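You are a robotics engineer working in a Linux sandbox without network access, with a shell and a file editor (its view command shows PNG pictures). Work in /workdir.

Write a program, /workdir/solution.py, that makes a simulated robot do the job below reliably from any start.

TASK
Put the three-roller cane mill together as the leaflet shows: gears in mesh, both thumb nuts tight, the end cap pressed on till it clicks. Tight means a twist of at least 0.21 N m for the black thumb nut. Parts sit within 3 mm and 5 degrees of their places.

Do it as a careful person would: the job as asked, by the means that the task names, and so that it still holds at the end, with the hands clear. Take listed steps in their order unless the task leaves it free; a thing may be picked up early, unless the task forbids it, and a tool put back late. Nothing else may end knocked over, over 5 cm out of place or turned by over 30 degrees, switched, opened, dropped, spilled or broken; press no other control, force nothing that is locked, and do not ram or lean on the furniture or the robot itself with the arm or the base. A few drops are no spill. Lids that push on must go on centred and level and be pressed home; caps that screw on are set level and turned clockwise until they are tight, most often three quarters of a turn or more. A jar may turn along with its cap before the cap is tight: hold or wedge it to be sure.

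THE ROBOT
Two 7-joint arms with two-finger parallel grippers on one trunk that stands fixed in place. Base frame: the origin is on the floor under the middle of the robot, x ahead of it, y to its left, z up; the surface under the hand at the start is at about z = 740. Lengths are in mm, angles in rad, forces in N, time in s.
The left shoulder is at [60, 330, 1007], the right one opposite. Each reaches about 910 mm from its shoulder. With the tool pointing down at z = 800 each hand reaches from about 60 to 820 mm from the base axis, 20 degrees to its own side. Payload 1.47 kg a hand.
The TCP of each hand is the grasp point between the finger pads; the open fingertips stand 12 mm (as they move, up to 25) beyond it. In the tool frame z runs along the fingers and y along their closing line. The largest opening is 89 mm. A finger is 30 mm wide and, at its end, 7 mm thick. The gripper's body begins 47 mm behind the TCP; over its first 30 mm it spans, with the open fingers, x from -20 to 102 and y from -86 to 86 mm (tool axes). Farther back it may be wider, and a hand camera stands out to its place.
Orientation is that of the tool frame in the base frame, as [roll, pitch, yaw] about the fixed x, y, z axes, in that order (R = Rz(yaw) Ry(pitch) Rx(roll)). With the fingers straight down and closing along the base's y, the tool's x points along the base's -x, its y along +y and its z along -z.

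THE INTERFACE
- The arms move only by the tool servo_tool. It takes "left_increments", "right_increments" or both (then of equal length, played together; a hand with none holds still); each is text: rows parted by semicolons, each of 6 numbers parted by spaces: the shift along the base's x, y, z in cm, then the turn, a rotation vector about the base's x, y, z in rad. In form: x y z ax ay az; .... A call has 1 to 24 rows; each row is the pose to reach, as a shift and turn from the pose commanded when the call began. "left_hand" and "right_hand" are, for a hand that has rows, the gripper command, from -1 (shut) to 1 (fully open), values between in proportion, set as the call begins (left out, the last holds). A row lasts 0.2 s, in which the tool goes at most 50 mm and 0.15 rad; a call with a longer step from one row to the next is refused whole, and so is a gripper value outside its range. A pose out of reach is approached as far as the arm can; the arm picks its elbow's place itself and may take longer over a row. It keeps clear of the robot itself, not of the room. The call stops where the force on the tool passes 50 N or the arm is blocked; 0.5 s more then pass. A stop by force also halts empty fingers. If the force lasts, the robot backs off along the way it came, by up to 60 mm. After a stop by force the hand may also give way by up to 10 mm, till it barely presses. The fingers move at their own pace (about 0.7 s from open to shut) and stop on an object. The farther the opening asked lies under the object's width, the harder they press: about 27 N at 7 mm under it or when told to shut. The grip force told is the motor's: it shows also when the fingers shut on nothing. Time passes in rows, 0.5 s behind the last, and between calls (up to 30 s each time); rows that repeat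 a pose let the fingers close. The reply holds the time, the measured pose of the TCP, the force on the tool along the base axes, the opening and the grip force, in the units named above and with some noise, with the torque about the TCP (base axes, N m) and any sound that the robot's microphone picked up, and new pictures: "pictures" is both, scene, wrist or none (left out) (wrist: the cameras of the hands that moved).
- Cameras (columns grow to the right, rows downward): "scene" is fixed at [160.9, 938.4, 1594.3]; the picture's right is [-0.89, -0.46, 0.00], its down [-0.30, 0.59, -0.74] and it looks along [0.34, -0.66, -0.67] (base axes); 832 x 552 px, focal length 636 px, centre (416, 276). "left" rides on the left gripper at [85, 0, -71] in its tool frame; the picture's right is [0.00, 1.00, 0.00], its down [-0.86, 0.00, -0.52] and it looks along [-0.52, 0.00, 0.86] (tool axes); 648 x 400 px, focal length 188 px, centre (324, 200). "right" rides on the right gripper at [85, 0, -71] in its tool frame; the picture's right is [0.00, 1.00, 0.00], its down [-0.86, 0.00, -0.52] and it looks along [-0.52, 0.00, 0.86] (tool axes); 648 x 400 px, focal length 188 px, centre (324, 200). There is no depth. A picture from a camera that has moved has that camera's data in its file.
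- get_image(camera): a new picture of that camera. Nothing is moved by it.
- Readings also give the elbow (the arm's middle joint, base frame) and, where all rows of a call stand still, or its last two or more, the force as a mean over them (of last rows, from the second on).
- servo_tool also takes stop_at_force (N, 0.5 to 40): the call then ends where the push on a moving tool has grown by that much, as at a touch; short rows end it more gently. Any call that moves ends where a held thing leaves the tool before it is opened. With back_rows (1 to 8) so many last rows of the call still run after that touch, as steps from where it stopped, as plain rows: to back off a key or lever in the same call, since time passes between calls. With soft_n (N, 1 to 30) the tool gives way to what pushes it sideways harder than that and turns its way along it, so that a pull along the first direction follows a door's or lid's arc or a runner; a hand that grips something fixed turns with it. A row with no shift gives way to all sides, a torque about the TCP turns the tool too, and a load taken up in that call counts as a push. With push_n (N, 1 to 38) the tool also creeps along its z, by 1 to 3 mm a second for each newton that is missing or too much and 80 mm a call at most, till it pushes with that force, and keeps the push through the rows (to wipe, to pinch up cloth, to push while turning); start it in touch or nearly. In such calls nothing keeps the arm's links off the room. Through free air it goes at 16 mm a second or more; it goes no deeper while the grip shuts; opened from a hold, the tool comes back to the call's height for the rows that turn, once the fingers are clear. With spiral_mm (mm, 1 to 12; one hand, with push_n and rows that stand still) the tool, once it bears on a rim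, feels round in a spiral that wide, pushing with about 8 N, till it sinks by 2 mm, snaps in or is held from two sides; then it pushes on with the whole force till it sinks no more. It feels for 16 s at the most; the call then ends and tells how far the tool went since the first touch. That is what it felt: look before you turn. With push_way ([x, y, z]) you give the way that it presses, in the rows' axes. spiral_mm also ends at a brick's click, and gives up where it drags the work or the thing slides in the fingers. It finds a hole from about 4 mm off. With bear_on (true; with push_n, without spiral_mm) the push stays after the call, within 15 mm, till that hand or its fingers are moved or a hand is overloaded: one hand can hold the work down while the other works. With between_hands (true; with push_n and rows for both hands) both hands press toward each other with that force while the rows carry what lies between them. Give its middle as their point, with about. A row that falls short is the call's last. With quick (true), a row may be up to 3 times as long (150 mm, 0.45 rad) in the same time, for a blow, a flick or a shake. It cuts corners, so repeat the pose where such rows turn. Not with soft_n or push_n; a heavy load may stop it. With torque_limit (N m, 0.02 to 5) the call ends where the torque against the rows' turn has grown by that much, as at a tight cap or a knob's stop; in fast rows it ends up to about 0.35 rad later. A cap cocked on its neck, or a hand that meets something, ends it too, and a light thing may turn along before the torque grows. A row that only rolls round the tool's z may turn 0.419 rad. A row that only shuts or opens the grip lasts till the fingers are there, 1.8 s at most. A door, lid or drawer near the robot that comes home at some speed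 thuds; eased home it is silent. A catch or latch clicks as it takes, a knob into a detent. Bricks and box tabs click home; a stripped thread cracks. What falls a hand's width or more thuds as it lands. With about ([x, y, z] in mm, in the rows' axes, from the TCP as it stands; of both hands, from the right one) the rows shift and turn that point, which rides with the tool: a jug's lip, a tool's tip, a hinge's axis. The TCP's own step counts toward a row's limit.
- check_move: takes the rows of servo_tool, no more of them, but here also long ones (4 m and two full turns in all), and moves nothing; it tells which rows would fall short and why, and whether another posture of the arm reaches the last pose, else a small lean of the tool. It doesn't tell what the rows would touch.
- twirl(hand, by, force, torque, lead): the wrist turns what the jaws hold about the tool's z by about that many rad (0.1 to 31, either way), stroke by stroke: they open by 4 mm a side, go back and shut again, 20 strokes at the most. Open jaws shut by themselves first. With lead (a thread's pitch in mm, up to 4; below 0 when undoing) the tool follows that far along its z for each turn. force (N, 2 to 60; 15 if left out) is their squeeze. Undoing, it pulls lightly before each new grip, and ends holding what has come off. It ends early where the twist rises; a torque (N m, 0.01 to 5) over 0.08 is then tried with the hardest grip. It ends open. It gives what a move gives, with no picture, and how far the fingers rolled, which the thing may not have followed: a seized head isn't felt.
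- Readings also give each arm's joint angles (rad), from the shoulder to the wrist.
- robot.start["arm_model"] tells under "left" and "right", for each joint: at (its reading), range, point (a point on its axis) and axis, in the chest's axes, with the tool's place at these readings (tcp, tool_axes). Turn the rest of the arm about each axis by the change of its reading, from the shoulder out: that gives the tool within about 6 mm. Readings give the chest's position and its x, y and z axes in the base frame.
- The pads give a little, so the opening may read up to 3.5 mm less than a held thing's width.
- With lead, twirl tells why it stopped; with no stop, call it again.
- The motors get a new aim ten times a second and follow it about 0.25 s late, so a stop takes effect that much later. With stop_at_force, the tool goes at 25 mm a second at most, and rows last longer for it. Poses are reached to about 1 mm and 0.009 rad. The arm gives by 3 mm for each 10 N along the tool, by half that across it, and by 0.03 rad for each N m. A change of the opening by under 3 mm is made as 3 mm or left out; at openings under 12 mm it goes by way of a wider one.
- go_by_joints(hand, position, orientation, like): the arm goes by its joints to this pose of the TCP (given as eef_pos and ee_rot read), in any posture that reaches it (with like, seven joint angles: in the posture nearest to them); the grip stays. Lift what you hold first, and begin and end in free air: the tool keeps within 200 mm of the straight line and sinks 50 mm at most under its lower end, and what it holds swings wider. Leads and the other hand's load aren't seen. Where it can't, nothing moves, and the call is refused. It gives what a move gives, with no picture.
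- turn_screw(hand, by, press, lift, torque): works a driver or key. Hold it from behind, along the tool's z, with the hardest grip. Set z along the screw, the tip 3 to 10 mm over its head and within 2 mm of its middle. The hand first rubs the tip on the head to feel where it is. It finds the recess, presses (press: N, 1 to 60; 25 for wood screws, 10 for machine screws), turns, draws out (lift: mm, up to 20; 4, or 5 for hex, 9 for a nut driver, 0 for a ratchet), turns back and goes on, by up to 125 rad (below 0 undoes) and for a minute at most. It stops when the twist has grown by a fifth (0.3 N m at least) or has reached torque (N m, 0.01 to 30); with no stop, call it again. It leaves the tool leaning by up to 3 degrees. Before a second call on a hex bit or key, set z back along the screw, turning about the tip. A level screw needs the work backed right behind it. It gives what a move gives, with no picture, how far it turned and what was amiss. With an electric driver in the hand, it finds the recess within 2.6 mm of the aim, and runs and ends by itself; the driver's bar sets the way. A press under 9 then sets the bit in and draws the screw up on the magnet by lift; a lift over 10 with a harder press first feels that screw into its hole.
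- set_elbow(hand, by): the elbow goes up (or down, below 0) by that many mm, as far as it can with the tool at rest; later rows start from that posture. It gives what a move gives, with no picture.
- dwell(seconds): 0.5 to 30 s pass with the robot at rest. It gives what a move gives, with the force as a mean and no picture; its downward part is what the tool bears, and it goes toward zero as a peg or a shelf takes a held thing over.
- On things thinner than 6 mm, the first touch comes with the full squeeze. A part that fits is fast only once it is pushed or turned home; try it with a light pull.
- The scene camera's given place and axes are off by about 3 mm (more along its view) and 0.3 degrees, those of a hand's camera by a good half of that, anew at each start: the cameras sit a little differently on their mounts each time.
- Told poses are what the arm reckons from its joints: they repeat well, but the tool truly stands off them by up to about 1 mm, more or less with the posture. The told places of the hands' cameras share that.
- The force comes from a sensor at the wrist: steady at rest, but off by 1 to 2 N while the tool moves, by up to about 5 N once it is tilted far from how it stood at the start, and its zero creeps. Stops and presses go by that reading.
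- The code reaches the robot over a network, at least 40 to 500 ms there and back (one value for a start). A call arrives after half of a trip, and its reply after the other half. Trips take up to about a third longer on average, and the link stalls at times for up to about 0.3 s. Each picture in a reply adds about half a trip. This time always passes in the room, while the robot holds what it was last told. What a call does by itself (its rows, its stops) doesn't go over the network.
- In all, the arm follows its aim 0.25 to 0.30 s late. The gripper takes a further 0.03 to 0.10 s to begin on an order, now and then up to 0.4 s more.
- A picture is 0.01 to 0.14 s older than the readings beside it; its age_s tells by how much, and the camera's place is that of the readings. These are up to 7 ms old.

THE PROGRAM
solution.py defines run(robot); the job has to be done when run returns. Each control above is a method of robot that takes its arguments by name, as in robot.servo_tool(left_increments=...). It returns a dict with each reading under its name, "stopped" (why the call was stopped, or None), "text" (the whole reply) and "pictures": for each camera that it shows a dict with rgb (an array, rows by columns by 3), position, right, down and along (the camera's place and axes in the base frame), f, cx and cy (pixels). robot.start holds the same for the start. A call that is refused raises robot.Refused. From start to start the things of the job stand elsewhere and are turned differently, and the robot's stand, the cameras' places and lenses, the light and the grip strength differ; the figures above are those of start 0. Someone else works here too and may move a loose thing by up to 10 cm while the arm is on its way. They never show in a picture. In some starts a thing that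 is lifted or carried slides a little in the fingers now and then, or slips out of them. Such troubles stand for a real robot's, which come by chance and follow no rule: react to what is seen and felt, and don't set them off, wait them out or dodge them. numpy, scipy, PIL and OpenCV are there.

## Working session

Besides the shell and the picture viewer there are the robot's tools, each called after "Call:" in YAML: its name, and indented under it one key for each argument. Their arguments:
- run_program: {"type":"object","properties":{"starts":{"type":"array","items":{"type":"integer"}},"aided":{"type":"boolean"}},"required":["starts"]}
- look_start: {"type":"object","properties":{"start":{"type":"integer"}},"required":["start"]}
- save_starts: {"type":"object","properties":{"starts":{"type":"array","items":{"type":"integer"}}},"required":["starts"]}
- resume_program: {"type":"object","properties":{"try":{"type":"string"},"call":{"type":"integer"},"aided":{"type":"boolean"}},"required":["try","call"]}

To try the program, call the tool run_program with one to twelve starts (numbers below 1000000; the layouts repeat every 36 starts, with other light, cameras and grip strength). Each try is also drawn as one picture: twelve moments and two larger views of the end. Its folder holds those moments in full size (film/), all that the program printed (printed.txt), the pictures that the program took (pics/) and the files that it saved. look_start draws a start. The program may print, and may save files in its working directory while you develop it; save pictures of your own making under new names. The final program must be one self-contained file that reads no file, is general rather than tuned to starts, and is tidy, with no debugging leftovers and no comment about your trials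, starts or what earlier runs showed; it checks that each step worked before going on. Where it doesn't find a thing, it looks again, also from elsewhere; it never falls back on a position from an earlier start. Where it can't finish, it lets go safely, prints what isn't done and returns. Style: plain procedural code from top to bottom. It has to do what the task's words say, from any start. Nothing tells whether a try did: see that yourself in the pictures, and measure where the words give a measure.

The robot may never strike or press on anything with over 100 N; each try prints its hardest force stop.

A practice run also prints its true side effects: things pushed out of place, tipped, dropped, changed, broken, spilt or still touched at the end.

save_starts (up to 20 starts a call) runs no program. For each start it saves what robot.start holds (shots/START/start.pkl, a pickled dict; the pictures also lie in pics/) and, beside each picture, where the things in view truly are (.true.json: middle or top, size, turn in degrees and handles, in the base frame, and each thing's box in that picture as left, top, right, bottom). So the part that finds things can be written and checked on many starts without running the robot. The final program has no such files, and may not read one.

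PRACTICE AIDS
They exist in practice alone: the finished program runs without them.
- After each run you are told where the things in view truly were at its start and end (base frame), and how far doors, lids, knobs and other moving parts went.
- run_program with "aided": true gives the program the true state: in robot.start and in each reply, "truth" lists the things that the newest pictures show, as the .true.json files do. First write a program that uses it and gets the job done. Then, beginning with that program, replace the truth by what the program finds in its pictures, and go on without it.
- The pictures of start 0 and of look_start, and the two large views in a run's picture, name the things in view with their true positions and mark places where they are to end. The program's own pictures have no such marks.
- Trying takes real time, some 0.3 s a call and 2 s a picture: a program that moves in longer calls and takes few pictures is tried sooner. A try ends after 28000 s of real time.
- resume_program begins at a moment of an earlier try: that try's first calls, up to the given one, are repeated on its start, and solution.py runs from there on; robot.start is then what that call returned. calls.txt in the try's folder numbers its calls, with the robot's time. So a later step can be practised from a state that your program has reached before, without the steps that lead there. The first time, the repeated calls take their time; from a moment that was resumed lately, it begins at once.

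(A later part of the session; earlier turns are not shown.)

```bash
cd /workdir; cat src/60_plan.py
```

```text
# ---------------------------------------------------------------- choosing how to hold and where to put

def make_hold(width, point, tilt, across, depth, yaw=0.0, cost=4.0, seats=False):
    """A way to hold a part by a width: its point lies across from the pads' middle, and depth behind their tips.

    grip is the part's pose in the tool frame. seats tells whether the part can be fitted so.
    """
    turn = hand_turn(yaw, tilt)
    return dict(grip=inv(frame(point - turn @ [across, 0, finger_reach(width) - depth], turn)),
                width=width, cost=cost, seats=seats, failures=dict.fromkeys(HANDS, 0))


def top_hold(width, floor, tilt=0.0, yaw=0.0, x=0.0, cost=0.0, seats=True):
    """A hold from above at x, with the fingertips down to floor."""
    across = max(-8, -16 * tilt)
    height = floor + 5 * np.cos(tilt) + (11 + across) * np.sin(tilt) + 4
    return make_hold(width, np.array([x, 0, height]), tilt, across, 8, yaw, cost + 4 * tilt, seats)


def side_holds(width, z, rows, x=0.0, yaw=0.0):
    """Holds across a round part's axis, for one that lies or is upside down; each row gives tilt, across and depth."""
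    return [make_hold(width, np.array([x, 0, z]), *row, yaw, 4 + k / 4) for k, row in enumerate(rows)]


TILTS = (0.0, 0.25, 0.5, 0.7)
ROLLER_HOLDS = [top_hold(16, 79, tilt) for tilt in TILTS] + side_holds(
    45.4, 52, [(-0.8, 0, 14.5), (1.05, 0, 14.5), (1.57, 0, 14.5), (2.0, 0, 14.5), (2.34, 0, 14.5), (-1.15, 0, 14.5)])
HOLDS = {
    'dark roller': ROLLER_HOLDS,
    'pale roller': ROLLER_HOLDS,
    'pillar': [top_hold(24, 52, tilt) for tilt in TILTS]
    + side_holds(24, 52, [(-0.8, -7, 8), (1.05, 6, 7.5), (1.57, 0, 9), (2.1, -6, 7.5), (2.34, -7, 8)]),
    'plate': [top_hold(40, 2, tilt, 0, x, abs(x) / 20, not tilt) for tilt in TILTS for x in (0, -30, 30)],
    'bush': [top_hold(32, 13.5)] + [top_hold(32, 8, tilt, seats=False) for tilt in TILTS[1:]]
    + side_holds(32, 17.5, [(1.57, 0, 10), (1.21, 0, 9), (2.1, -4, 9), (-1.0, -4, 9)])
    + side_holds(22, 5, [(-1.99, -9, 4.5), (np.pi, 0, 6), (-2.6, -8, 5)]),
    'nut': [top_hold(32, 4, tilt) for tilt in TILTS]
    + side_holds(31.4, 9.5, [(1.57, -5, 8), (2.1, -5, 8), (-1.0, -5, 8)])
    + side_holds(31.4, 7.5, [(-1.99, -9, 4.5), (np.pi, 0, 5.5), (-2.6, -9, 4.5)]),
    'gear': [top_hold(54.8, 1.5, tilt, k * np.pi / 6, seats=not tilt) for tilt in TILTS for k in range(3)],
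    'crank': [top_hold(16, 5, tilt, np.pi, 31, seats=not tilt) for tilt in TILTS]
    + [top_hold(16, 6, tilt, yaw, 45, 2, False) for tilt in TILTS for yaw in (0, np.pi)]
    + [hold for yaw in (np.pi / 2, -np.pi / 2)
       for hold in side_holds(24, 44, [(1.05, 6, 7.5), (1.57, 0, 9), (2.1, -6, 7.5), (-1.0, -6, 7.5)], 118, yaw)],
    'cap': [top_hold(22, 3, tilt, seats=not tilt) for tilt in TILTS]
    + side_holds(22, 7, [(1.57, -6, 7), (2.1, -7, 6), (-1.0, -7, 6), (-1.99, -9, 4.5), (np.pi, 0, 7), (-2.6, -9, 4.5)]),
}
# How each part may be turned when it is put down. A squat one that is let go at a lean falls onto its foot.
LANDINGS = {kind: [(0, 0, 0)] for kind in HOLDS}
LANDINGS.update({kind: [(0, sign * pitch, 0) for pitch in pitches for sign in (1, -1)[:1 + (0 < pitch < 3)]] for kind, pitches in (
    ('dark roller', (0, np.pi / 2)), ('pale roller', (0, np.pi / 2)), ('pillar', (0, np.pi / 2)),
    ('bush', (0, 0.42, np.pi / 2, 1.21, np.pi)), ('nut', (0, 0.6, np.pi / 2, np.pi)), ('cap', (0, 0.6, np.pi / 2, 1.77, np.pi)))})
LANDINGS['crank'] = [rot_vector(rest[:3, :3]) for rest in SHAPES['crank']['rests'][1:]]
SPARE_OPENING = 14
REGRIP = 8.0       # the cost of putting a part down and taking it anew
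STROKE = 1.5       # how far a nut is turned in one grip
CRANK_WAY = heading(-0.9)  # the bed's ends are alike; the crank is put over the one to the right, as in the leaflet


def alike(pose, period, ends=(np.eye(4),)):
    """A part's pose, and those turned about its axis, or end for end, that are as good."""
    return [pose @ end @ frame(turn=UP * a) for end in ends for a in np.arange(0, 2 * np.pi - 0.01, period or np.pi / 12)]


def poses_of(thing):
    return alike(thing['pose'], SHAPES[thing['kind']]['period'], SHAPES[thing['kind']]['ends'])


def room_maps(heights):
    return [grown(heights, margin) for margin in (1.5, 4.5, 9, 15)]


def rate(hand, poses, points, rooms, lift):
    """The cost of each tool pose, from its room among the heights and the arm's ease; inf if it can't be."""
    poses, costs = np.array(poses), np.full(len(poses), np.inf)
    above = poses.copy()
    above[:, 2, 3] += lift
    fit = np.flatnonzero((spare_reach(hand, poses) > 0) & (spare_reach(hand, above) > 0)
                         & (poses[:, 2, 2] < -0.35) & (np.abs(poses[:, 2, 1]) < 0.3))
    if len(fit):
        fit = fit[clearance(points, poses[fit], rooms[0]) > -0.5]
    if len(fit):
        joints, reached = solve_joints(hand, poses[fit])
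        roll, now = joints[:, 6], NOW['reading'][hand + '_joint angles'][6]
        room = sum(clearance(points, poses[fit], heights) > -0.5 for heights in rooms[1:])
        costs[fit] = (np.array([9, 3, 1, 0])[room] + 0.2 * np.abs(roll - now) + np.maximum(0, np.abs(roll) - 2)
                      + 0.7 * np.abs(joints[:, 4]) + 3 * np.maximum(0, joints[:, 3] - 2.7) + 20 * np.abs(poses[fit, 2, 1])
                      + np.maximum(0, 1 - spare_reach(hand, above[fit]) / 12))
        costs[fit[~reached | (np.abs(roll) > 2.75)]] = np.inf
    return costs


def costs_of(hand, hold, poses, rooms, lift=50, points=np.zeros((0, 3))):
    """The cost of each of a part's poses for a hand with that hold."""
    if 'cloud' not in hold:
        hold['cloud'] = hand_cloud(hold['width'] + SPARE_OPENING)
    return rate(hand, np.array(poses) @ inv(hold['grip']), np.vstack([hold['cloud'], points]), rooms, lift)


def cheapest(costs, poses):
    return costs.min(), poses[costs.argmin()]


def best_pick(hand, hold, thing, rooms):
    return cheapest(costs_of(hand, hold, poses_of(thing), rooms), poses_of(thing))


def seats_for(kind, x):
    """The poses in which a part is in its place on the bed."""
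    yaw = np.pi / 12 if kind == 'gear' and x else 0.0
    return alike(the_bed()['pose'] @ upright(x, 0, SEAT_HEIGHTS[kind], yaw), min(SHAPES[kind]['period'], np.pi))


def roller_under(seat):
    return min((thing for thing in THINGS if thing['kind'] in SQUARES), key=lambda t: norm((t['pose'] - seat)[:2, 3]))


def on_square(seat):
    """The pose above a seat in which a gear or the crank has just slipped onto its roller's square."""
    roller = roller_under(seat)
    top = apply(roller['pose'], SQUARES[roller['kind']]['lines'][0][0])[2]
    return upright(*seat[:2, 3], top - 9, yaw_of(seat) + wrap(yaw_of(roller['pose']) - yaw_of(seat), np.pi / 2))


def best_seat(hand, hold, kind, x, heights):
    """The cost of fitting a part so held at x, and its pose there. A nut is held aslant only where it has to be."""
    if x is None or not hold['seats'] or (kind == 'nut' and hold is not HOLDS[kind][0] and any(
            best_seat(one, HOLDS[kind][0], kind, x, heights)[0] < np.inf for one in {hand, builder()})):
        return np.inf, None
    seats, heights = seats_for(kind, x), heights.copy()
    heights[cells_of(apply(seats[0], cloud([cylinder(hold['width'] / 2, 0, 0)], 1.0)))] = 0
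    rooms = room_maps(heights)
    costs = costs_of(hand, hold, seats, rooms, max(mate_height(seats[0]) + 15, mate_height(seats[0], 45)) - seats[0][2, 3])
    if kind in ('gear', 'nut'):
        turned_seats = [on_square(seat) if kind == 'gear' else seat @ frame(turn=-UP * STROKE) for seat in seats]
        costs = np.maximum(costs, costs_of(hand, hold, turned_seats, rooms, 25))
    if kind == 'crank':
        costs += [6 * (seat[:3, 0] @ CRANK_WAY < 0) for seat in seats]
    return cheapest(costs, seats)


def mate_height(seat, within=9):
    """The height of what stands on the bed at a seat."""
    return TABLE + grown(height_map(*loose()), within)[cells_of(seat[:3, 3])]


def builder():
    """The hand nearest to the mill."""
    return min(HANDS, key=lambda hand: norm(ARMS[hand]['shoulder'] - the_bed()['pose'][:3, 3]))


def handiest(place):
    """The hand that looks at a place most easily."""
    return min(HANDS, key=lambda hand: abs(norm((ARMS[hand]['shoulder'] - place)[:2]) - 450))


def landings(hold, kind):
    """The poses about the origin in which a part so held can be put down, the most upright first."""
    shape, result = SHAPES[kind], []
    for turn in LANDINGS[kind]:
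        pose = resting(shape['cloud'], turn)
        pose = shifted(pose, -apply(pose, shape['middle']) * [1, 1, 0])
        at = pose @ inv(hold['grip'])
        if at[2, 2] < -0.35 and abs(at[2, 1]) < 0.1 and apply(at, hand_cloud(hold['width'] + SPARE_OPENING))[:, 2].min() > 0:
            result.append(pose)
    return sorted(result, key=lean_of)


def onward_costs(kind, poses, rooms):
    """The cost of taking a part again at each of like poses, in a hold that gets it a stage further."""
    left = quarter_turns(poses[0])
    holds = [hold for hold in HOLDS[kind] if any(quarter_turns(pose) < left for pose in landings(hold, kind))] or HOLDS[kind][:1]
    costs = np.full(len(poses), np.inf)
    for hold in holds:
        for spin in (0, np.pi)[:1 + (SHAPES[kind]['period'] < 4)]:
            costs = np.minimum(costs, costs_of(builder(), hold, np.array(poses) @ frame(turn=UP * spin), rooms))
    return costs


def clear_spots(hand, radius, heights):
    """Places on the table, apart from each other, that have room and are handy for this hand and the builder."""
    room, inside = depth_in(heights == 0)[::2, ::2], NOW['table'][::2, ::2]
    near, far = (norm((PLAN - ARMS[h]['shoulder'])[..., :2], axis=2) for h in (builder(), hand))
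    worth = (np.minimum(room, 90) - np.maximum(0, near - 600) - np.maximum(0, 400 - near) - np.maximum(0, far - 600) / 4
             - norm(PLAN - tool(hand)[:3, 3], axis=2) / 20)
    worth[(inside < min(radius, 70) + 20) | (near > 660) | (room < 40)] = -np.inf
    spots = []
    while len(spots) < 14 and worth.max() > -np.inf:
        spots.append(PLAN[np.unravel_index(worth.argmax(), worth.shape)])
        worth[norm(PLAN - spots[-1], axis=2) < 55] = -np.inf
    return spots


def best_spot(hand, hold, kind, heights, limit=np.inf):
    """Where and how a hand best puts a part down, to be taken again: the cost from there on, and the pose."""
    shape, rooms, best = SHAPES[kind], room_maps(heights), (limit, None)
    spots = clear_spots(hand, shape['radius'], heights)
    for landing in landings(hold, kind):
        least = REGRIP * (1 + 2 * quarter_turns(landing)) + (0 < quarter_turns(landing) * abs(lean_of(landing) - np.pi / 2) < 1)
        points = apply(hold['grip'], shape['cloud'][::3] + 2 * landing[2, :3])
        for spot in spots:
            if best[0] < least + 3:
                break
            poses = [pose @ landing for pose in alike(frame(spot), 0)]
            costs = least + costs_of(hand, hold, poses, rooms, 50, points)
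            if costs.min() < best[0] and (quarter_turns(landing) or shape['period'] > 2):
                costs += onward_costs(kind, poses, rooms)
            best = min(best, cheapest(costs, poses), key=lambda b: b[0])
    return best if best[1] is not None else (np.inf, None)


def choose_hold(thing, x, hands=HANDS, limit=np.inf):
    """The hand and hold that best get a thing to its seat at x, or else to a spot on the way: cost, hand, hold."""
    best, heights = (limit, None, None), height_map(thing)
    rooms = room_maps(heights)
    for hold in sorted(HOLDS[thing['kind']], key=lambda h: h['cost']):
        for hand in hands:
            cost = hold['cost'] + (hand != builder()) + 2 * hold['failures'][hand]
            if cost < best[0]:
                cost += best_pick(hand, hold, thing, rooms)[0]
            if cost < best[0]:
                onward = best_seat(hand, hold, thing['kind'], x, heights)[0]
                if REGRIP < min(onward, best[0] - cost):
                    onward = min(onward, best_spot(hand, hold, thing['kind'], heights, best[0] - cost)[0])
                best = min(best, (cost + onward, hand, hold), key=lambda b: b[0])
    return best


def in_the_way(thing, x):
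    """A loose part that can be put elsewhere and without which a thing can be taken; or None."""
    points = apply(thing['pose'], SHAPES[thing['kind']]['cloud'][::5])
    for other in loose():
        if other is not thing and other['kind'] in HOLDS and distance(SHAPES[other['kind']]['solids'], other['pose'], points).min() < 70:
            forget(other)
            frees = choose_hold(thing, x)[0] < np.inf
            THINGS.append(other)
            if frees and choose_hold(other, None)[0] < np.inf:
                return other
    return None


def free_slides(thing):
    """The shifts by which a thing can slide over the table and meet nothing; one that rolls goes along its axis only."""
    points = apply(thing['pose'], SHAPES[thing['kind']]['cloud'][::3])
    taken, middle, slides = grown(height_map(thing), 4) > 0, points.mean(0), []
    rolls = quarter_turns(thing['pose']) == 1 and not SHAPES[thing['kind']]['period']
    angles = np.arctan2(*thing['pose'][1::-1, 2]) + np.array([0, np.pi]) if rolls else np.arange(0, 6.2, np.pi / 8)
    for by in (length * heading(angle) for length in (15, 30, 45, 65, 90) for angle in angles):
        met = [taken[cells_of(points + by * k)].sum() for k in np.linspace(0, 1, 7)]
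        if max(met) == met[0] and not met[-1] and NOW['table'][cells_of(middle + by)] >= min(20, NOW['table'][cells_of(middle)]):
            slides.append(by)
    return slides


def best_press(thing, by):
    """How shut fingertips best bear on the middle of a thing all through a slide: cost, hand and pose."""
    shape, rooms = SHAPES[thing['kind']], room_maps(height_map())
    points, middle = apply(thing['pose'], shape['cloud']), marks_of(shape, thing['pose'])[0][1].mean(0)
    middle[2] = points[norm((points - middle)[:, :2], axis=1) < 18, 2].max() + 2
    poses = [frame(middle + UP * 15 * np.sin(tilt), hand_turn(yaw, tilt)) @ frame(-UP * finger_reach(0))
             for tilt in TILTS[:3] for yaw in np.arange(0, 6.2, np.pi / 12)]
    leans, presses = 8 * np.array([np.pi - lean_of(pose) for pose in poses]), []
    for hand in HANDS:
        ends = rate(hand, [shifted(pose, by) for pose in poses], hand_cloud(0), room_maps(height_map(thing)), 30)
        cost, pose = cheapest(np.maximum(rate(hand, poses, hand_cloud(0), rooms, 30), ends) + leans, poses)
        presses.append((cost, hand, pose))
    return min(presses, key=lambda press: press[0])


def best_slide(thing):
    """The shift that best gets a thing to where it can be taken, or else toward the builder's easy reach; or None."""
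    rooms, best = room_maps(height_map(thing)), (np.inf, None)
    for by in free_slides(thing):
        moved = dict(thing, pose=shifted(thing['pose'], by))
        cost = 40 + abs(norm((moved['pose'][:3, 3] - ARMS[builder()]['shoulder'])[:2]) - 500) / 10
        for hold in HOLDS[thing['kind']]:
            if landings(hold, thing['kind']) and hold['cost'] < min(cost, best[0]):
                cost = min(cost, *(hold['cost'] + 4 * (hand != builder()) + best_pick(hand, hold, moved, rooms)[0] for hand in HANDS))
        if cost + norm(by) / 30 < best[0]:
            best = min(best, (cost + norm(by) / 30 + best_press(thing, by)[0], by), key=lambda b: b[0])
    return best[1]
```

```bash
cd /workdir; cat src/70_look.py
```

```text
# ---------------------------------------------------------------- keeping track of things

# Where the hands look at the table from: first high up, then lower and from other sides.
LOOKOUTS = [
    [('right', 570, -130, 1060, 0), ('left', 540, 110, 1060, 0), ('left', 600, 400, 1060, 0), ('left', 520, 650, 1060, 0)],
    [('right', 380, -200, 980, 0), ('right', 650, -300, 980, 0), ('right', 640, -40, 980, 0.6), ('left', 360, 60, 980, -0.7),
     ('left', 640, 200, 980, -0.6), ('left', 360, 330, 980, 0), ('left', 690, 450, 980, 0.2), ('left', 370, 640, 980, 0.7),
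     ('left', 600, 700, 980, 0.5)],
]


def take_stock(views):
    """Fits the known things to the views anew, and finds those that have moved or aren't known."""
    for thing in THINGS[:]:
        shape, others = SHAPES[thing['kind']], bodies(thing)
        chosen = best_views(shape, thing['pose'], views, others, 3)
        if thing['kind'] == 'bed':
            fit_mill(chosen)
        elif 'seat' not in thing and chosen:
            thing['pose'] = settle(shape, thing['pose'], chosen, others)
            note('resurvey', thing['kind'], likeness(shape, thing['pose'], chosen, others))  #DEV
            if likeness(shape, thing['pose'], chosen, others) < 0.7 * LEAST_LIKENESS[thing['kind']]:
                forget(thing)
    for kind in SHAPES:
        if lacking(kind):
            find(kind, views)
    for crank in loose():
        if crank['kind'] == 'crank' and lacking('block') and lean_of(crank['pose']) < 0.06:
            # A crank that lies level rests on the block, and hides it.
            THINGS.append(dict(kind='block', pose=upright(*apply(crank['pose'], [108, 0, 0])[:2], TABLE, yaw_of(crank['pose']))))


def survey(views):
    """Looks over the whole table, and again from nearer if anything is missing; each survey from other places.

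    For a part that is needed now even a faint likeness is taken, as it is looked at closely before it is picked up.
    """
    aside = 30 * min(NOW['surveys'], 1) * heading(2.4 * NOW['surveys'])
    NOW['surveys'] += 1
    for lookouts in LOOKOUTS:
        for hand, x, y, z, yaw in lookouts:
            make_way(hand)
            poses = [raised(hand, frame(aside + (x, y, z), hand_turn(yaw, 0.25)), z + up) for up in range(0, 150, 20)]
            travel(hand, first_free(hand, poses, FULL_OPENING), FULL_OPENING)
            views.append(look(hand))
        take_stock(views)
        note('SURVEY lacks', [kind for kind in SHAPES if lacking(kind)])  #DEV
        if not any(lacking(kind) for kind in SHAPES if kind != 'block'):
            break
    for kind in ('bed', 'leaflet'):
        if lacking(kind):
            raise RuntimeError('the %s is not found' % kind)
    NOW.setdefault('table', table_extent())
    for kind in dict(next_step()):
        if lacking(kind):
            seek_perched(kind, views)
        if lacking(kind):
            find(kind, views, sure=0.65)


def seek_perched(kind, views):
    """Looks from close by for a part that has fallen onto other things, wherever the views show its colour there."""
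    shape, others = SHAPES[kind], bodies()
    for place in perches(kind, views):
        hand = handiest(place)
        make_way(hand)
        turn = hand_turn(outward(hand, place))
        close = [look_from_above(hand, place + aside * turn[:, 1], 130, turn, FULL_OPENING) for aside in (-75, 0, 75)]
        pose = fit_anyhow(shape, place, close, others)
        note('PERCHED', kind, place, pose, 'like', likeness(shape, pose, close, others), clashes(shape, pose, others))  #DEV
        [dev_draw('perched', view, [(shape, pose)]) for view in close]  #DEV
        if likeness(shape, pose, close, others) > LEAST_LIKENESS[kind] and not clashes(shape, pose, others):
            THINGS.append(dict(kind=kind, pose=pose, perched=True))
            return


def review(view):
    """Finds those loose things again that a close view shows to have gone from their places."""
    gone = []
    for thing in loose():
        if norm((thing['pose'][:3, 3] - view['eye'])[:2]) < 230 and thing['kind'] != 'leaflet':
            match = colour_match(SHAPES[thing['kind']], thing['pose'], [view], bodies(thing))
            if match is not None and match < 0.3: note('review', thing['kind'], match, thing['pose'])  #DEV
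            if match is not None and match < 0.1:
                gone.append(thing)
    for thing in gone:
        forget(thing)
        find(thing['kind'], [view])
        if lacking(thing['kind']):
            THINGS.append(thing)


def mill_shape():
    """The bed with the parts that are fitted to it, as one shape; those that turn only hide things."""
    solids, lines = list(SHAPES['bed']['solids']), list(SHAPES['bed']['lines'])
    for thing in fitted():
        shape, firm = SHAPES[thing['kind']], thing['kind'] not in ('gear', 'crank')
        solids += [dict(solid, mid=apply(thing['seat'], solid['mid']), edged=solid['edged'] and firm) for solid in shape['solids']]
        lines += [apply(thing['seat'], line) for line in shape['lines'] if firm]
    return dict(SHAPES['bed'], solids=solids, lines=lines, radius=200)


def move_mill(pose):
    the_bed()['pose'] = pose
    for thing in fitted():
        thing['pose'] = pose @ thing['seat']


def fit_mill(views):
    """Measures where the mill stands; it is sought farther afield only if it isn't plainly where it was."""
    shape, others = mill_shape(), [(SHAPES[thing['kind']], thing['pose']) for thing in loose()]
    before, best = the_bed()['pose'], (0.25, None)
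    for reach, step, swing in ((4.5, 1.5, 0.016), (18, 2, 0.1), (108, 4, 0.25)):
        pose, _ = search(shape, shifted(before, UP * (TABLE - before[2, 3])), views[-2:],
                         shift_grid(steps(reach, step), steps(reach, step)), np.outer(steps(swing, step / 110), UP),
                         others, spacing=1.5 * step)
        pose, share = refine(shape, pose, views, [3, 3, 0.3, 0, 0, 0.02], others)
        best = max(best, (edge_scores(shape, pose, views, [pose], others)[0], pose), key=lambda b: b[0])
        note('mill', pose, 'moved', (pose - before)[:3, 3], 'share', share, 'edges', edge_scores(shape, pose, views, [pose], others)[0])  #DEV
        [dev_draw('mill', view, [(shape, pose)]) for view in views[-1:]]  #DEV
        if best[0] > 0.47:
            break
    if best[1] is None:
        raise RuntimeError('the mill does not look as it should')
    move_mill(best[1])


def fit_square(roller, views):
    """Measures how a fitted roller's square is turned. Returns how far it stands off its place."""
    shape, others = SQUARES[roller['kind']], bodies(roller)
    views = [view for view in views if seen(view, apply(roller['pose'], ring(4, shape['top'])), others).all()]
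    if not views:
        return np.zeros(3)
    pose, _ = search(shape, roller['pose'], views, shift_grid(steps(2, 0.5), steps(2, 0.5)),
                     np.outer(steps(np.pi / 4, 0.05), UP), others, spacing=1.5)
    pose, share = refine(shape, pose, views, [0.5, 0.5, 0.2, 0, 0, 0.05], others, reaches=(1, 1))
    note('square', roller['kind'], roller['seat'][0, 3], np.degrees(wrap(yaw_of(pose), np.pi / 2)), (pose - roller['pose'])[:3, 3], share, edge_scores(shape, pose, views, [pose], others))  #DEV
    dev_draw('square %d' % roller['seat'][0, 3], views[-1], [(shape, pose)], 4, 10)  #DEV
    roller['seat'] = upright(*roller['seat'][:3, 3], yaw_of(pose) - yaw_of(the_bed()['pose']))
    roller['pose'] = the_bed()['pose'] @ roller['seat']
    return (pose - roller['pose'])[:3, 3] * [1, 1, 0]


def fit_held(hand, view):
    """Measures how a part sits in the fingers: sideways when it is freshly gripped, later how it has slid and swung.

    Returns False if it has swung too far for that.
    """
    held, view = ARMS[hand]['held'], dict(view, hand=view['hand'][:1])
    fresh = 'gripped' not in held
    shape, before, others = SHAPES[held['kind']], view['tool'] @ held.get('gripped', held['grip']), bodies()
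    axes = rot(UP * np.arctan2(-view['tool'][0, 1], view['tool'][1, 1]))
    swings = not fresh and (shape['radius'] > 45 or shape['tall'])
    slides = shift_grid([0], [0], np.arange(-18 if shape['tall'] else -10, 1.1, 0.5))
    pose, _ = search(shape, before, [view], shift_grid(steps(4, 0.5), [0], axes=axes) if fresh else slides,
                     np.outer(steps(0.02 * swings, 0.01), axes[:, 1]), others, apply(view['tool'], UP * 14))
    spread = [2, 0.4, 0.1] if fresh else [0.6 if swings else 0.15, 0.3, 3]
    spread += [0.004, 0.03 if swings else 0.004, 0.05 * (0 < shape['period'] != np.pi)]
    pose, share = refine(shape, pose, [view], spread, others, axes, before if fresh else None, (1.5, 1.5, 1, 1))
    score = edge_scores(shape, pose, [view], [pose], others)[0]
    note('held', 'fresh' * fresh, held['kind'], 'change', (apply(pose, apply(inv(inv(view['tool']) @ before), UP * 14)) - apply(view['tool'], UP * 14)) @ axes, np.degrees(rot_vector(pose[:3, :3] @ before[:3, :3].T) @ axes), 'share', share, 'edges', score)  #DEV
    dev_draw('held', view, [(shape, pose)])  #DEV
    held['grip'] = inv(view['tool']) @ pose
    if fresh:
        held.update(gripped=held['grip'], score=score)
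    return not swings or score > min(0.32, 0.62 * held['score'])


def seems_seated(thing, view):
    """Whether a view shows a fitted part down in its seat."""
    shape, others = SHAPES[thing['kind']], bodies(thing)
    pose, _ = search(shape, thing['pose'], [view], shift_grid([0], [0], np.arange(-2, 16, 0.5)), others=others)
    pose, _ = refine(shape, pose, [view], [0.2, 0.2, 2, 0, 0, 0.03 * (shape['period'] > 0)], others, reaches=(1.5, 1, 1))
    note('SEATED', thing['kind'], (pose - thing['pose'])[:3, 3], np.degrees(wrap(yaw_of(pose) - yaw_of(thing['pose']))), 'like', likeness(shape, pose, [view], others))  #DEV
    dev_draw('seated', view, [(shape, pose)])  #DEV
    return (pose - thing['pose'])[2, 3] < 9 and likeness(shape, pose, [view], others) > 0.22


def is_seated(hand, thing):
    """Looks at a fitted part from several sides, till two views have shown it in its seat."""
    turn, top = tool(hand)[:3, :3], np.r_[middle_of(thing)[:2], top_of(thing)]
    votes = int(seems_seated(thing, look(hand)))
    for aside in (70, -70, 0):
        votes += seems_seated(thing, look_from_above(hand, top + aside * turn[:, 1], 120, turn))
        if votes == 2:
            return True
    return False


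def first_free(hand, poses, opening=None):
    """The first of the poses that a hand can take up in free air."""
    points = np.vstack([laden_cloud(hand), hand_cloud(opening or gap(hand))])
    heights = grown(height_map(), 18) if ARMS[hand]['held'] else wary_heights()
    joints, reached = solve_joints(hand, poses)
    fit = (clearance(points, poses, heights) > 15) & reached & (np.abs(joints[:, 6]) < 2.9)
    if not fit.any():
        raise RuntimeError('the %s hand gets no view' % hand)
    return poses[fit.argmax()]


def look_from_above(hand, target, height, turn=None, opening=None):
    """A picture with the camera over a target, about height above it, and if it can be with the hand so turned."""
    turns = [hand_turn(outward(hand, target) + aside) for aside in (0, 1.6, -1.6, 2.6)]
    poses = [frame(target + UP * height - turn @ ARMS[hand]['mount'][:3, 3], turn) for turn in [turn] * (turn is not None) + turns]
    poses = [raised(hand, pose, pose[2, 3] + up) for pose in poses for up in range(0, 300, 15)]
    travel(hand, first_free(hand, poses, opening), opening)
    return look(hand)
```

```bash
cd /workdir; cat src/80_job.py
```

```text
# ---------------------------------------------------------------- handling parts

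def nearest(poses, pose):
    return max(poses, key=lambda one: np.trace(one[:3, :3].T @ pose[:3, :3]))


def rule_out(thing, why):
    """Drops a find that has come to nothing, so that others go first from now on."""
    forget(thing)
    NOW['missed'].append(thing)
    raise RuntimeError('the %s %s' % (thing['kind'], why))


def moved_lengthwise(shape, pose, view, others):
    """Whether a long thing that lies fits a view better at another place along its own length."""
    along = pose[:3, 0] if shape['period'] else pose[:3, 2]
    if shape['radius'] < 40 or abs(along[2]) > 0.5:
        return False
    fits = [settle(shape, shifted(pose, by * along), [view], others, 7, 0.05) for by in steps(100, 14)]
    rival = max(likeness(shape, fit, [view], others) for fit in fits if norm((fit - pose)[:3, 3]) > 9)
    return rival > likeness(shape, pose, [view], others) + 0.03


def locate(thing, views, reach, swing):
    """Fits a loose thing in close views; the last of them has to show it."""
    shape, others = SHAPES[thing['kind']], bodies(thing)
    pose = settle(shape, thing['pose'], views, others, reach, swing)
    if shape['squat'] and 'perched' not in thing:
        pose = identify(shape, pose, views, others)
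    note('view', len(views), thing['kind'], pose, (pose - thing['pose'])[:3, 3], 'like', likeness(shape, pose, views[-1:], others), colour_match(shape, pose, views[-1:], others))  #DEV
    dev_draw('pick', views[-1], [(shape, pose)])  #DEV
    if (likeness(shape, pose, views[-1:], others) < 0.6 * LEAST_LIKENESS[thing['kind']]
            or moved_lengthwise(shape, pose, views[-1], others)):
        rule_out(thing, 'is not where it was')
    thing['pose'] = pose


def inspect(hand, thing, place, turn=None, opening=None):
    """Looks at a loose thing from above a place on it, and at its neighbours. Returns the view."""
    view = look_from_above(hand, np.r_[place[:2], top_of(thing)], 140, turn, opening)
    locate(thing, [view], 9, 0.15)
    review(view)
    return view


def close_on(hand, hold, thing, view):
    """Brings the fingers round a thing, after a second look from just above it, and shuts them."""
    thing['pose'] = best_pick(hand, hold, thing, room_maps(height_map(thing)))[1]
    grasp, width = thing['pose'] @ inv(hold['grip']), hold['width']
    rise = min(50, top_of(thing) + 12 - apply(grasp, hand_cloud(width))[:, 2].min())
    move_in(hand, shifted(grasp, UP * rise), width + SPARE_OPENING)
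    locate(thing, [view, look(hand)], 0, 0)
    thing['pose'] = nearest(poses_of(thing), grasp @ hold['grip'])
    if lean_of(inv(thing['pose']) @ grasp @ hold['grip']) > 0.25:
        raise RuntimeError('the %s lies otherwise than it seemed' % thing['kind'])
    grasp = thing['pose'] @ inv(hold['grip'])
    if follow(hand, [shifted(grasp, UP * rise), grasp], 4, stop_at_force=6):
        raise RuntimeError('the fingers met something beside the %s' % thing['kind'])
    follow(hand, [grasp] * 2, opening=width - 9)
    if abs(gap(hand) - width) > 4:
        follow(hand, [grasp] * 2, opening=width + SPARE_OPENING)
        raise RuntimeError('the fingers missed the %s' % thing['kind'])


def pick(hand, hold, thing, x):
    """Looks closely at a thing and takes it up. A hold that fails counts as dearer from then on."""
    grasp = best_pick(hand, hold, thing, room_maps(height_map(thing)))[1] @ inv(hold['grip'])
    place = grasp[:3, 3] if thing['kind'] == 'crank' else middle_of(thing)
    turn = hand_turn(yaw_of(grasp), np.clip(np.arcsin(grasp[2, 0]), 0, 0.7))
    view = inspect(hand, thing, place, turn, hold['width'] + SPARE_OPENING)
    hold = choose_hold(thing, x, [hand])[2]
    if hold is None:
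        raise RuntimeError('the %s hand finds no hold on the %s' % (hand, thing['kind']))
    try:
        close_on(hand, hold, thing, view)
    except RuntimeError:
        hold['failures'][hand] += 1
        NOW['missed'].append(dict(thing))
        raise
    forget(thing)
    grip = inv(tool(hand)) @ thing['pose']
    grip[1, 3] = hold['grip'][1, 3]
    ARMS[hand]['held'] = dict(kind=thing['kind'], hold=hold, width=hold['width'], grip=grip)
    fit_held(hand, look(hand))
    if follow(hand, [shifted(tool(hand), UP * 12)], 6):
        raise RuntimeError('the %s does not come up' % thing['kind'])


def move_in(hand, goal, opening=None):
    """Goes to a pose close to things: straight if that is clear, else over them."""
    points, start = laden_cloud(hand), tool(hand)
    shift, turn = (goal - start)[:3, 3], rot_vector(goal[:3, :3] @ start[:3, :3].T)
    if norm(turn) < 0.9 and norm(shift) < 250 and (opening is None or abs(opening - gap(hand)) < 4):
        for via in (frame(start[:3, 3] + shift * [1, 1, 0.5], goal[:3, :3]), frame(start[:3, 3] + shift * [1, 1, 0], goal[:3, :3])):
            path = [frame(start[:3, 3] + (via - start)[:3, 3] * k, rot(turn * k) @ start[:3, :3]) for k in np.linspace(0, 1, 12)]
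            if clearance(points, path, grown(height_map(), 8)).min() > 5 and spare_reach(hand, via) > 0:
                go_along(hand, [via, via], [goal, goal], 30)
                return
    travel(hand, goal, opening)


def hand_over(hand, **facts):
    """Counts the held part among the things on the table again. Returns it."""
    held, ARMS[hand]['held'] = ARMS[hand]['held'], None
    THINGS.append(dict(kind=held['kind'], pose=tool(hand) @ held['grip'], **facts))
    return THINGS[-1]


def withdraw(hand, width):
    """Opens the fingers from a width and draws them up."""
    follow(hand, [tool(hand)] * 2, opening=width + SPARE_OPENING)
    follow(hand, [raised(hand, tool(hand), tool(hand)[2, 3] + 50)], 20)


def set_down(hand):
    """Puts the held part down on a clear spot of the table, and looks how it has come to rest."""
    held = ARMS[hand]['held']
    spot = best_spot(hand, held['hold'], held['kind'], height_map())[1]
    if spot is None:
        raise RuntimeError('there is no room to put the %s down' % held['kind'])
    note('SPOT', held['kind'], spot, spot @ inv(held['grip']))  #DEV
    travel(hand, shifted(spot @ inv(held['hold']['grip']), UP * 25))
    fit_held(hand, look(hand))
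    if not carry_to(hand, shifted(spot, UP * 6), stop_at_force=8):
        carry_to(hand, shifted(spot, -UP * 16), 1.0, stop_at_force=3)
    thing = hand_over(hand)
    withdraw(hand, held['width'])
    view = look_from_above(hand, apply(spot, SHAPES[held['kind']]['middle']), 180, None, 60)
    forget(thing)
    find(held['kind'], [view], [spot])
    if lacking(held['kind']):
        raise RuntimeError('the %s is not where it was left' % held['kind'])


def slide_out(thing):
    """Slides a thing that no hand can take over the table, under shut fingertips."""
    by = best_slide(thing)
    if by is None:
        rule_out(thing, 'can be neither taken nor slid')
    _, hand, pose = best_press(thing, by)
    note('SLIDE', thing['kind'], thing['pose'], by, hand)  #DEV
    make_way(hand)
    travel(hand, shifted(pose, UP * 25), 0)
    locate(thing, [look(hand)], 3, 0.05)
    if not follow(hand, [shifted(pose, -UP * 10)], 3, stop_at_force=3):
        raise RuntimeError('the fingers missed the %s' % thing['kind'])
    stopped = follow(hand, [tool(hand)] * 10 + [shifted(tool(hand), by)], 8, push_n=10, push_way=[0, 0, -1])
    follow(hand, [raised(hand, tool(hand), tool(hand)[2, 3] + 30)], 10)
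    if stopped:
        raise RuntimeError('the %s does not slide' % thing['kind'])
    thing['pose'] = shifted(thing['pose'], by)


# ---------------------------------------------------------------- fitting parts

def carry_to(hand, pose, step=5.0, **options):
    """Moves the held part to a pose."""
    return follow(hand, [pose @ inv(ARMS[hand]['held']['grip'])], step, **options)


def aim(hand, kind, x):
    """Brings the held part over its seat, measuring both. A pale roller comes down well clear of the dark one."""
    held, keyed = ARMS[hand]['held'], kind in ('gear', 'crank')
    seat, views = best_seat(hand, held['hold'], kind, x, height_map())[1], []
    mate, outside = mate_height(seat), 6 * np.sign(x) * the_bed()['pose'][:3, 0] * (kind == 'pale roller')
    for height in (45, 15, 4):
        start = on_square(seat) if keyed else seat
        over = shifted(start, UP * (mate + height - start[2, 3]))
        if height == 45:
            turn = (start @ inv(held['grip']))[:3, :3]
            for aside in (70, -70) if kind == 'plate' else (0,):
                views.append(look_from_above(hand, np.r_[seat[:2, 3], mate] + aside * turn[:, 1], 100, turn))
        elif height == 15:
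            move_in(hand, shifted(over, outside) @ inv(held['grip']))
            views.append(look(hand))
        else:
            carry_to(hand, over, stop_at_force=8)
            return seat
        if not fit_held(hand, views[-1]):
            raise RuntimeError('the %s has shifted in the fingers' % kind)
        fit_mill(views)
        seat = nearest(seats_for(kind, x), seat)
        if keyed or kind == 'cap':
            seat = shifted(seat, fit_square(roller_under(seat), views))


def miss(hand, pose):
    """How far the held part is from a pose."""
    return (tool(hand) @ ARMS[hand]['held']['grip'] - pose)[:3, 3]


def push(hand, force, rows=4, **options):
    follow(hand, [tool(hand)] * rows, push_n=force, push_way=[0, 0, -1], **options)


def feel_in(hand, goal, turns=(0, 0, 0)):
    """Lowers the held part to a pose. Where it sticks it is pushed, then feels round, then takes the next turn."""
    for turn in turns:
        pose = goal @ frame(turn=UP * turn)
        if turn:
            carry_to(hand, shifted(pose, UP * (miss(hand, pose)[2] + 4)), stop_at_force=12)
        carry_to(hand, shifted(pose, -UP * 3), 2.0, stop_at_force=5)
        note('LOWER', ARMS[hand]['held']['kind'], miss(hand, pose))  #DEV
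        for options in ({}, dict(spiral_mm=4)):
            stuck = miss(hand, pose)[2]
            if stuck > (4.5 if options else 2.5):
                push(hand, 9, **options)
                note('SPIRAL' if options else 'PUSH', miss(hand, pose))  #DEV
                if 3 < miss(hand, pose)[2] < stuck - 1.5:
                    pose = shifted(pose, miss(hand, pose) * [1, 1, 0])
                    carry_to(hand, shifted(pose, -UP * 3), 2.0, stop_at_force=5)
        if 4.5 < miss(hand, pose)[2] < 12:
            fit_held(hand, look(hand))
        if miss(hand, pose)[2] < 4.5:
            return shifted(pose, miss(hand, pose) * [1, 1, 0])
    raise RuntimeError('the %s does not go in' % ARMS[hand]['held']['kind'])


def set_in(hand, seat):
    """Lowers a part into its seat till it is felt to bear on it."""
    at = feel_in(hand, seat)
    if miss(hand, at)[2] < 0 and not carry_to(hand, shifted(at, -UP * 20), 1.0, stop_at_force=3):
        raise RuntimeError('the %s does not meet its seat' % ARMS[hand]['held']['kind'])
    note('BEARS', miss(hand, at))  #DEV


def key_on(hand, seat):
    """Slips a gear or the crank onto its square, turns it to where it belongs and lowers it.

    It is turned a little too far and back, which leaves the square in the middle of its play.
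    """
    start = on_square(seat)
    at = feel_in(hand, start, (0, 0.12, -0.12, 0.25, -0.25, 0.45, -0.45, 0.7))
    seat = shifted(seat, (at - start)[:3, 3])
    above = shifted(seat, UP * (start - seat)[2, 3])
    beyond = np.clip(wrap(yaw_of(seat) - yaw_of(at)), -0.06, 0.06)
    if miss(hand, at)[2] < -6:
        carry_to(hand, at, 2.0, stop_at_force=12)
    for pose in (above @ frame(turn=UP * beyond), above):
        carry_to(hand, pose, torque_limit=0.5)
    feel_in(hand, seat, (0, 0.1, -0.1, 0.2, -0.2))


def holds_fast(hand):
    """Whether the held part withstands a light pull."""
    before = tool(hand)
    follow(hand, [shifted(before, UP * 12)], 1.0, stop_at_force=10)
    note('PULL', (tool(hand) - before)[:3, 3], NOW['reading'][hand + '_force'])  #DEV
    return (tool(hand) - before)[2, 3] < 3


def press_on(hand, seat):
    """Presses the cap onto its pin till it has clicked on, which shows by a pull."""
    for force in (16, 24, 32):
        carry_to(hand, seat, 1.5, stop_at_force=4)
        note('CAP touch', miss(hand, seat))  #DEV
        if miss(hand, seat)[2] > 4.5:
            push(hand, 9, spiral_mm=4)
            note('CAP spiral', miss(hand, seat))  #DEV
        if miss(hand, seat)[2] < 4.5:
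            seat = shifted(seat, miss(hand, seat) * [1, 1, 0])
            push(hand, force, 10)
            note('CAP push', miss(hand, seat))  #DEV
        push(hand, 4)
        if holds_fast(hand):
            return
    raise RuntimeError('the cap does not click on')


def screw_on(hand, seat):
    """Starts a thumb nut on its stud, which shows by a pull."""
    axes = tool(hand)[:3, :3] * [[1], [1], [0]]
    for offset in ((0, 0), (-1.7, 0), (1.7, 0), (0, 1.7), (0, -1.7), (-3.4, 0), (3.4, 0)):
        aimed = shifted(seat, axes[:, :2] @ offset)
        carry_to(hand, shifted(aimed, UP * 12))
        carry_to(hand, aimed, 1.0, stop_at_force=4)
        start, axis = tool(hand), seat[:3, 3] + miss(hand, seat)
        note('NUT touch', miss(hand, seat))  #DEV
        follow(hand, [turned(start, -UP * a, axis) for a in np.linspace(0.1, STROKE, 15)], push_n=5, torque_limit=0.3)
        note('NUT turned', miss(hand, seat), NOW['reading'][hand + '_force'])  #DEV
        if holds_fast(hand):
            return
    raise RuntimeError('the nut does not take its thread')


def twirl_tight(hand):
    """Turns a started nut with the wrist till the twist has risen. Returns whether it did."""
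    push(hand, 2)
    for _ in range(6):
        stopped = act('twirl', hand=hand, by=25, force=15, torque=TIGHT, lead=1.1)['stopped']
        note('TWIRL', tool(hand), gap(hand), stopped, extra_text())  #DEV
        if stopped and 'torque asked' in stopped:
            return True
    return False


def wind_tight(hand, nut, width):
    """The same for a hand that leans: it swings about the stud till the twist has stopped two strokes in a row."""
    axis, at, stops = nut['pose'][:3, 3], tool(hand), 0
    start = turned(at, UP * STROKE, axis)
    for stroke in range(1, 50):
        sunk = shifted(start, -UP * min(5, 0.25 * stroke))
        arc = [turned(sunk, -UP * angle, axis) for angle in np.linspace(0, STROKE, 14)]
        follow(hand, [at] * 2, opening=width + 12, commanded=at)
        follow(hand, arc[:1 + round(13 * wrap(yaw_of(start) - yaw_of(at)) / STROKE)][::-1] + arc[:1], commanded=at)
        follow(hand, arc[:1] * 3, opening=width - 9, commanded=arc[0])
        stopped = follow(hand, arc[1:], commanded=arc[0], torque_limit=TIGHT)
        at, stops = (tool(hand), stops + 1) if stopped else (arc[-1], 0)
        note('WIND', stroke, stops, NOW['reading'][hand + '_torque'], NOW['reading'][hand + '_force'])  #DEV
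        if stops == 2:
            return True
    return False


FITTERS = {'nut': screw_on, 'gear': key_on, 'crank': key_on, 'cap': press_on}


def fit_part(hand, kind, x):
    """Fits the held part to its seat, lets it go and looks at it."""
    seat, width = aim(hand, kind, x), ARMS[hand]['held']['width']
    FITTERS.get(kind, set_in)(hand, seat)
    thing = hand_over(hand, seat=inv(the_bed()['pose']) @ seat)
    if kind == 'nut' and not (twirl_tight(hand) if lean_of(tool(hand)) > 3 else wind_tight(hand, thing, width)):
        NOW['faults'].append('a thumb nut does not get tight')
    if kind == 'gear':
        roller_under(seat)['seat'][:3, :3] = thing['seat'][:3, :3]
    move_mill(the_bed()['pose'])
    withdraw(hand, width)
    if not is_seated(hand, thing):
        forget(thing)
        raise RuntimeError('the %s is not seen in its seat' % kind)


def take_on(hand, hold, thing, x):
    """Picks a thing up, and fits it at x if the hold allows; else it is put down where it is handier."""
    make_way(hand)
    pick(hand, hold, thing, x)
    if best_seat(hand, ARMS[hand]['held']['hold'], thing['kind'], x, height_map())[0] < np.inf:
        fit_part(hand, thing['kind'], x)
    else:
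        set_down(hand)


def make_reachable(thing, x):
    """Looks closely at a thing that seems to offer no hold. If that is so, a neighbour is moved or the thing slid out."""
    hand = handiest(middle_of(thing))
    make_way(hand)
    inspect(hand, thing, middle_of(thing), None, 60)
    if choose_hold(thing, x)[0] == np.inf:
        other = in_the_way(thing, x)
        note('BLOCKED', thing['kind'], other and other['kind'])  #DEV
        if other:
            take_on(*choose_hold(other, None)[1:], other, None)
        else:
            slide_out(thing)


def advance(step):
    """Takes the handiest of the parts that a step still needs, and fits it or puts it where that can be done.

    One that has fallen onto other things is first put on the table; one that the fingers keep missing is first slid aside.
    """
    wanted = dict(open_seats(step)[::-1])
    if 'gear' in wanted:
        seat = seats_for('gear', wanted['gear'])[0]
        make_way(builder())
        views = [look_from_above(builder(), seat[:3, 3], 130)]
        fit_mill(views)
        fit_square(roller_under(seat), views)
    spares = sorted((one for one in loose() if one['kind'] in wanted), key=lambda one: quarter_turns(one['pose']))
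    if not spares:
        raise RuntimeError('no %s is found' % ' or '.join(wanted))
    perched = [one for one in spares if 'perched' in one]
    if perched:
        spares, wanted = perched, dict.fromkeys(wanted)
    cost, hand, hold, thing = np.inf, None, None, None
    for one in spares:
        later = 6 * (one['kind'] == 'pale roller')  # the dark roller goes in more easily before its neighbours
        plan = choose_hold(one, wanted[one['kind']], limit=cost - later)
        if plan[2]:
            cost, hand, hold, thing = plan[0] + later, plan[1], plan[2], one
    if thing is None:
        make_reachable(spares[0], wanted[spares[0]['kind']])
    elif times_missed(thing['kind'], thing['pose']) % 4 == 3:
        NOW['missed'].append(dict(thing))
        slide_out(thing)
    else:
        note('STEP', thing['kind'], wanted[thing['kind']], 'cost', cost, hand, hold['cost'], thing['pose'])  #DEV
        take_on(hand, hold, thing, wanted[thing['kind']])


def recover():
    """Gets the hands free and clear; a part that is still held is put down."""
    for hand in HANDS:
        held = ARMS[hand]['held']
        if not holding(hand) and (held or NOW['reading'][hand + '_gripper_force'] > 5):
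            ARMS[hand]['held'] = None
            follow(hand, [tool(hand)] * 2, opening=gap(hand) + 20)
        if tool(hand)[2, 3] < 980:
            stuck = follow(hand, [raised(hand, tool(hand), tool(hand)[2, 3] + 30)], 5, stop_at_force=12)
            if stuck and holding(hand):
                hand_over(hand)
                withdraw(hand, held['width'])
        if holding(hand):
            make_way(hand)
            set_down(hand)


def assemble(views):
    """Works through the leaflet's steps. After a mishap it looks everything over; it gives up when it gets no further."""
    tries, lost = 0, True
    lost = NOW.pop('upset', True)  #DEV
    while next_step() and tries < PATIENCE and not NOW['faults']:
        NOW['upset'] = lost; dev_state(); del NOW['upset']  #DEV
        if len(fitted()) >= NOW.get('upto', 99): return  #DEV
        done = len(fitted())
        try:
            if lost:
                recover()
                survey(views)
                lost = False
            advance(next_step())
        except (RuntimeError, NOW['robot'].Refused) as trouble:
            note('TROUBLE', trouble)  #DEV
            print('Trying again:', trouble)
            lost = True
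        tries, views = 0 if len(fitted()) > done else tries + 1, []
    dev_state()  #DEV


def finish():
    """Takes the hands clear, and tells what is left undone."""
    for _ in range(3):
        try:
            recover()
            for hand in HANDS:
                park(hand)
            break
        except (RuntimeError, NOW['robot'].Refused) as trouble:
            note('TROUBLE', trouble)  #DEV
            print('While taking the hands clear:', trouble)
    undone = NOW['faults'] + ['a %s is not fitted' % kind for step in STEPS for kind, _ in open_seats(step)]
    note('END', undone)  #DEV
    print('Not done: %s.' % '; '.join(undone) if undone else 'The mill is together.')


def run(robot):
    NOW.update(robot=robot, reading=robot.start, missed=[], faults=[], surveys=0)
    for hand in HANDS:
        learn_arm(hand, robot.start)
        calibrate(hand, robot.start['pictures'][hand], robot.start)
    assemble([hand_view(hand, robot.start['pictures'][hand], robot.start) for hand in HANDS])
    finish()
```

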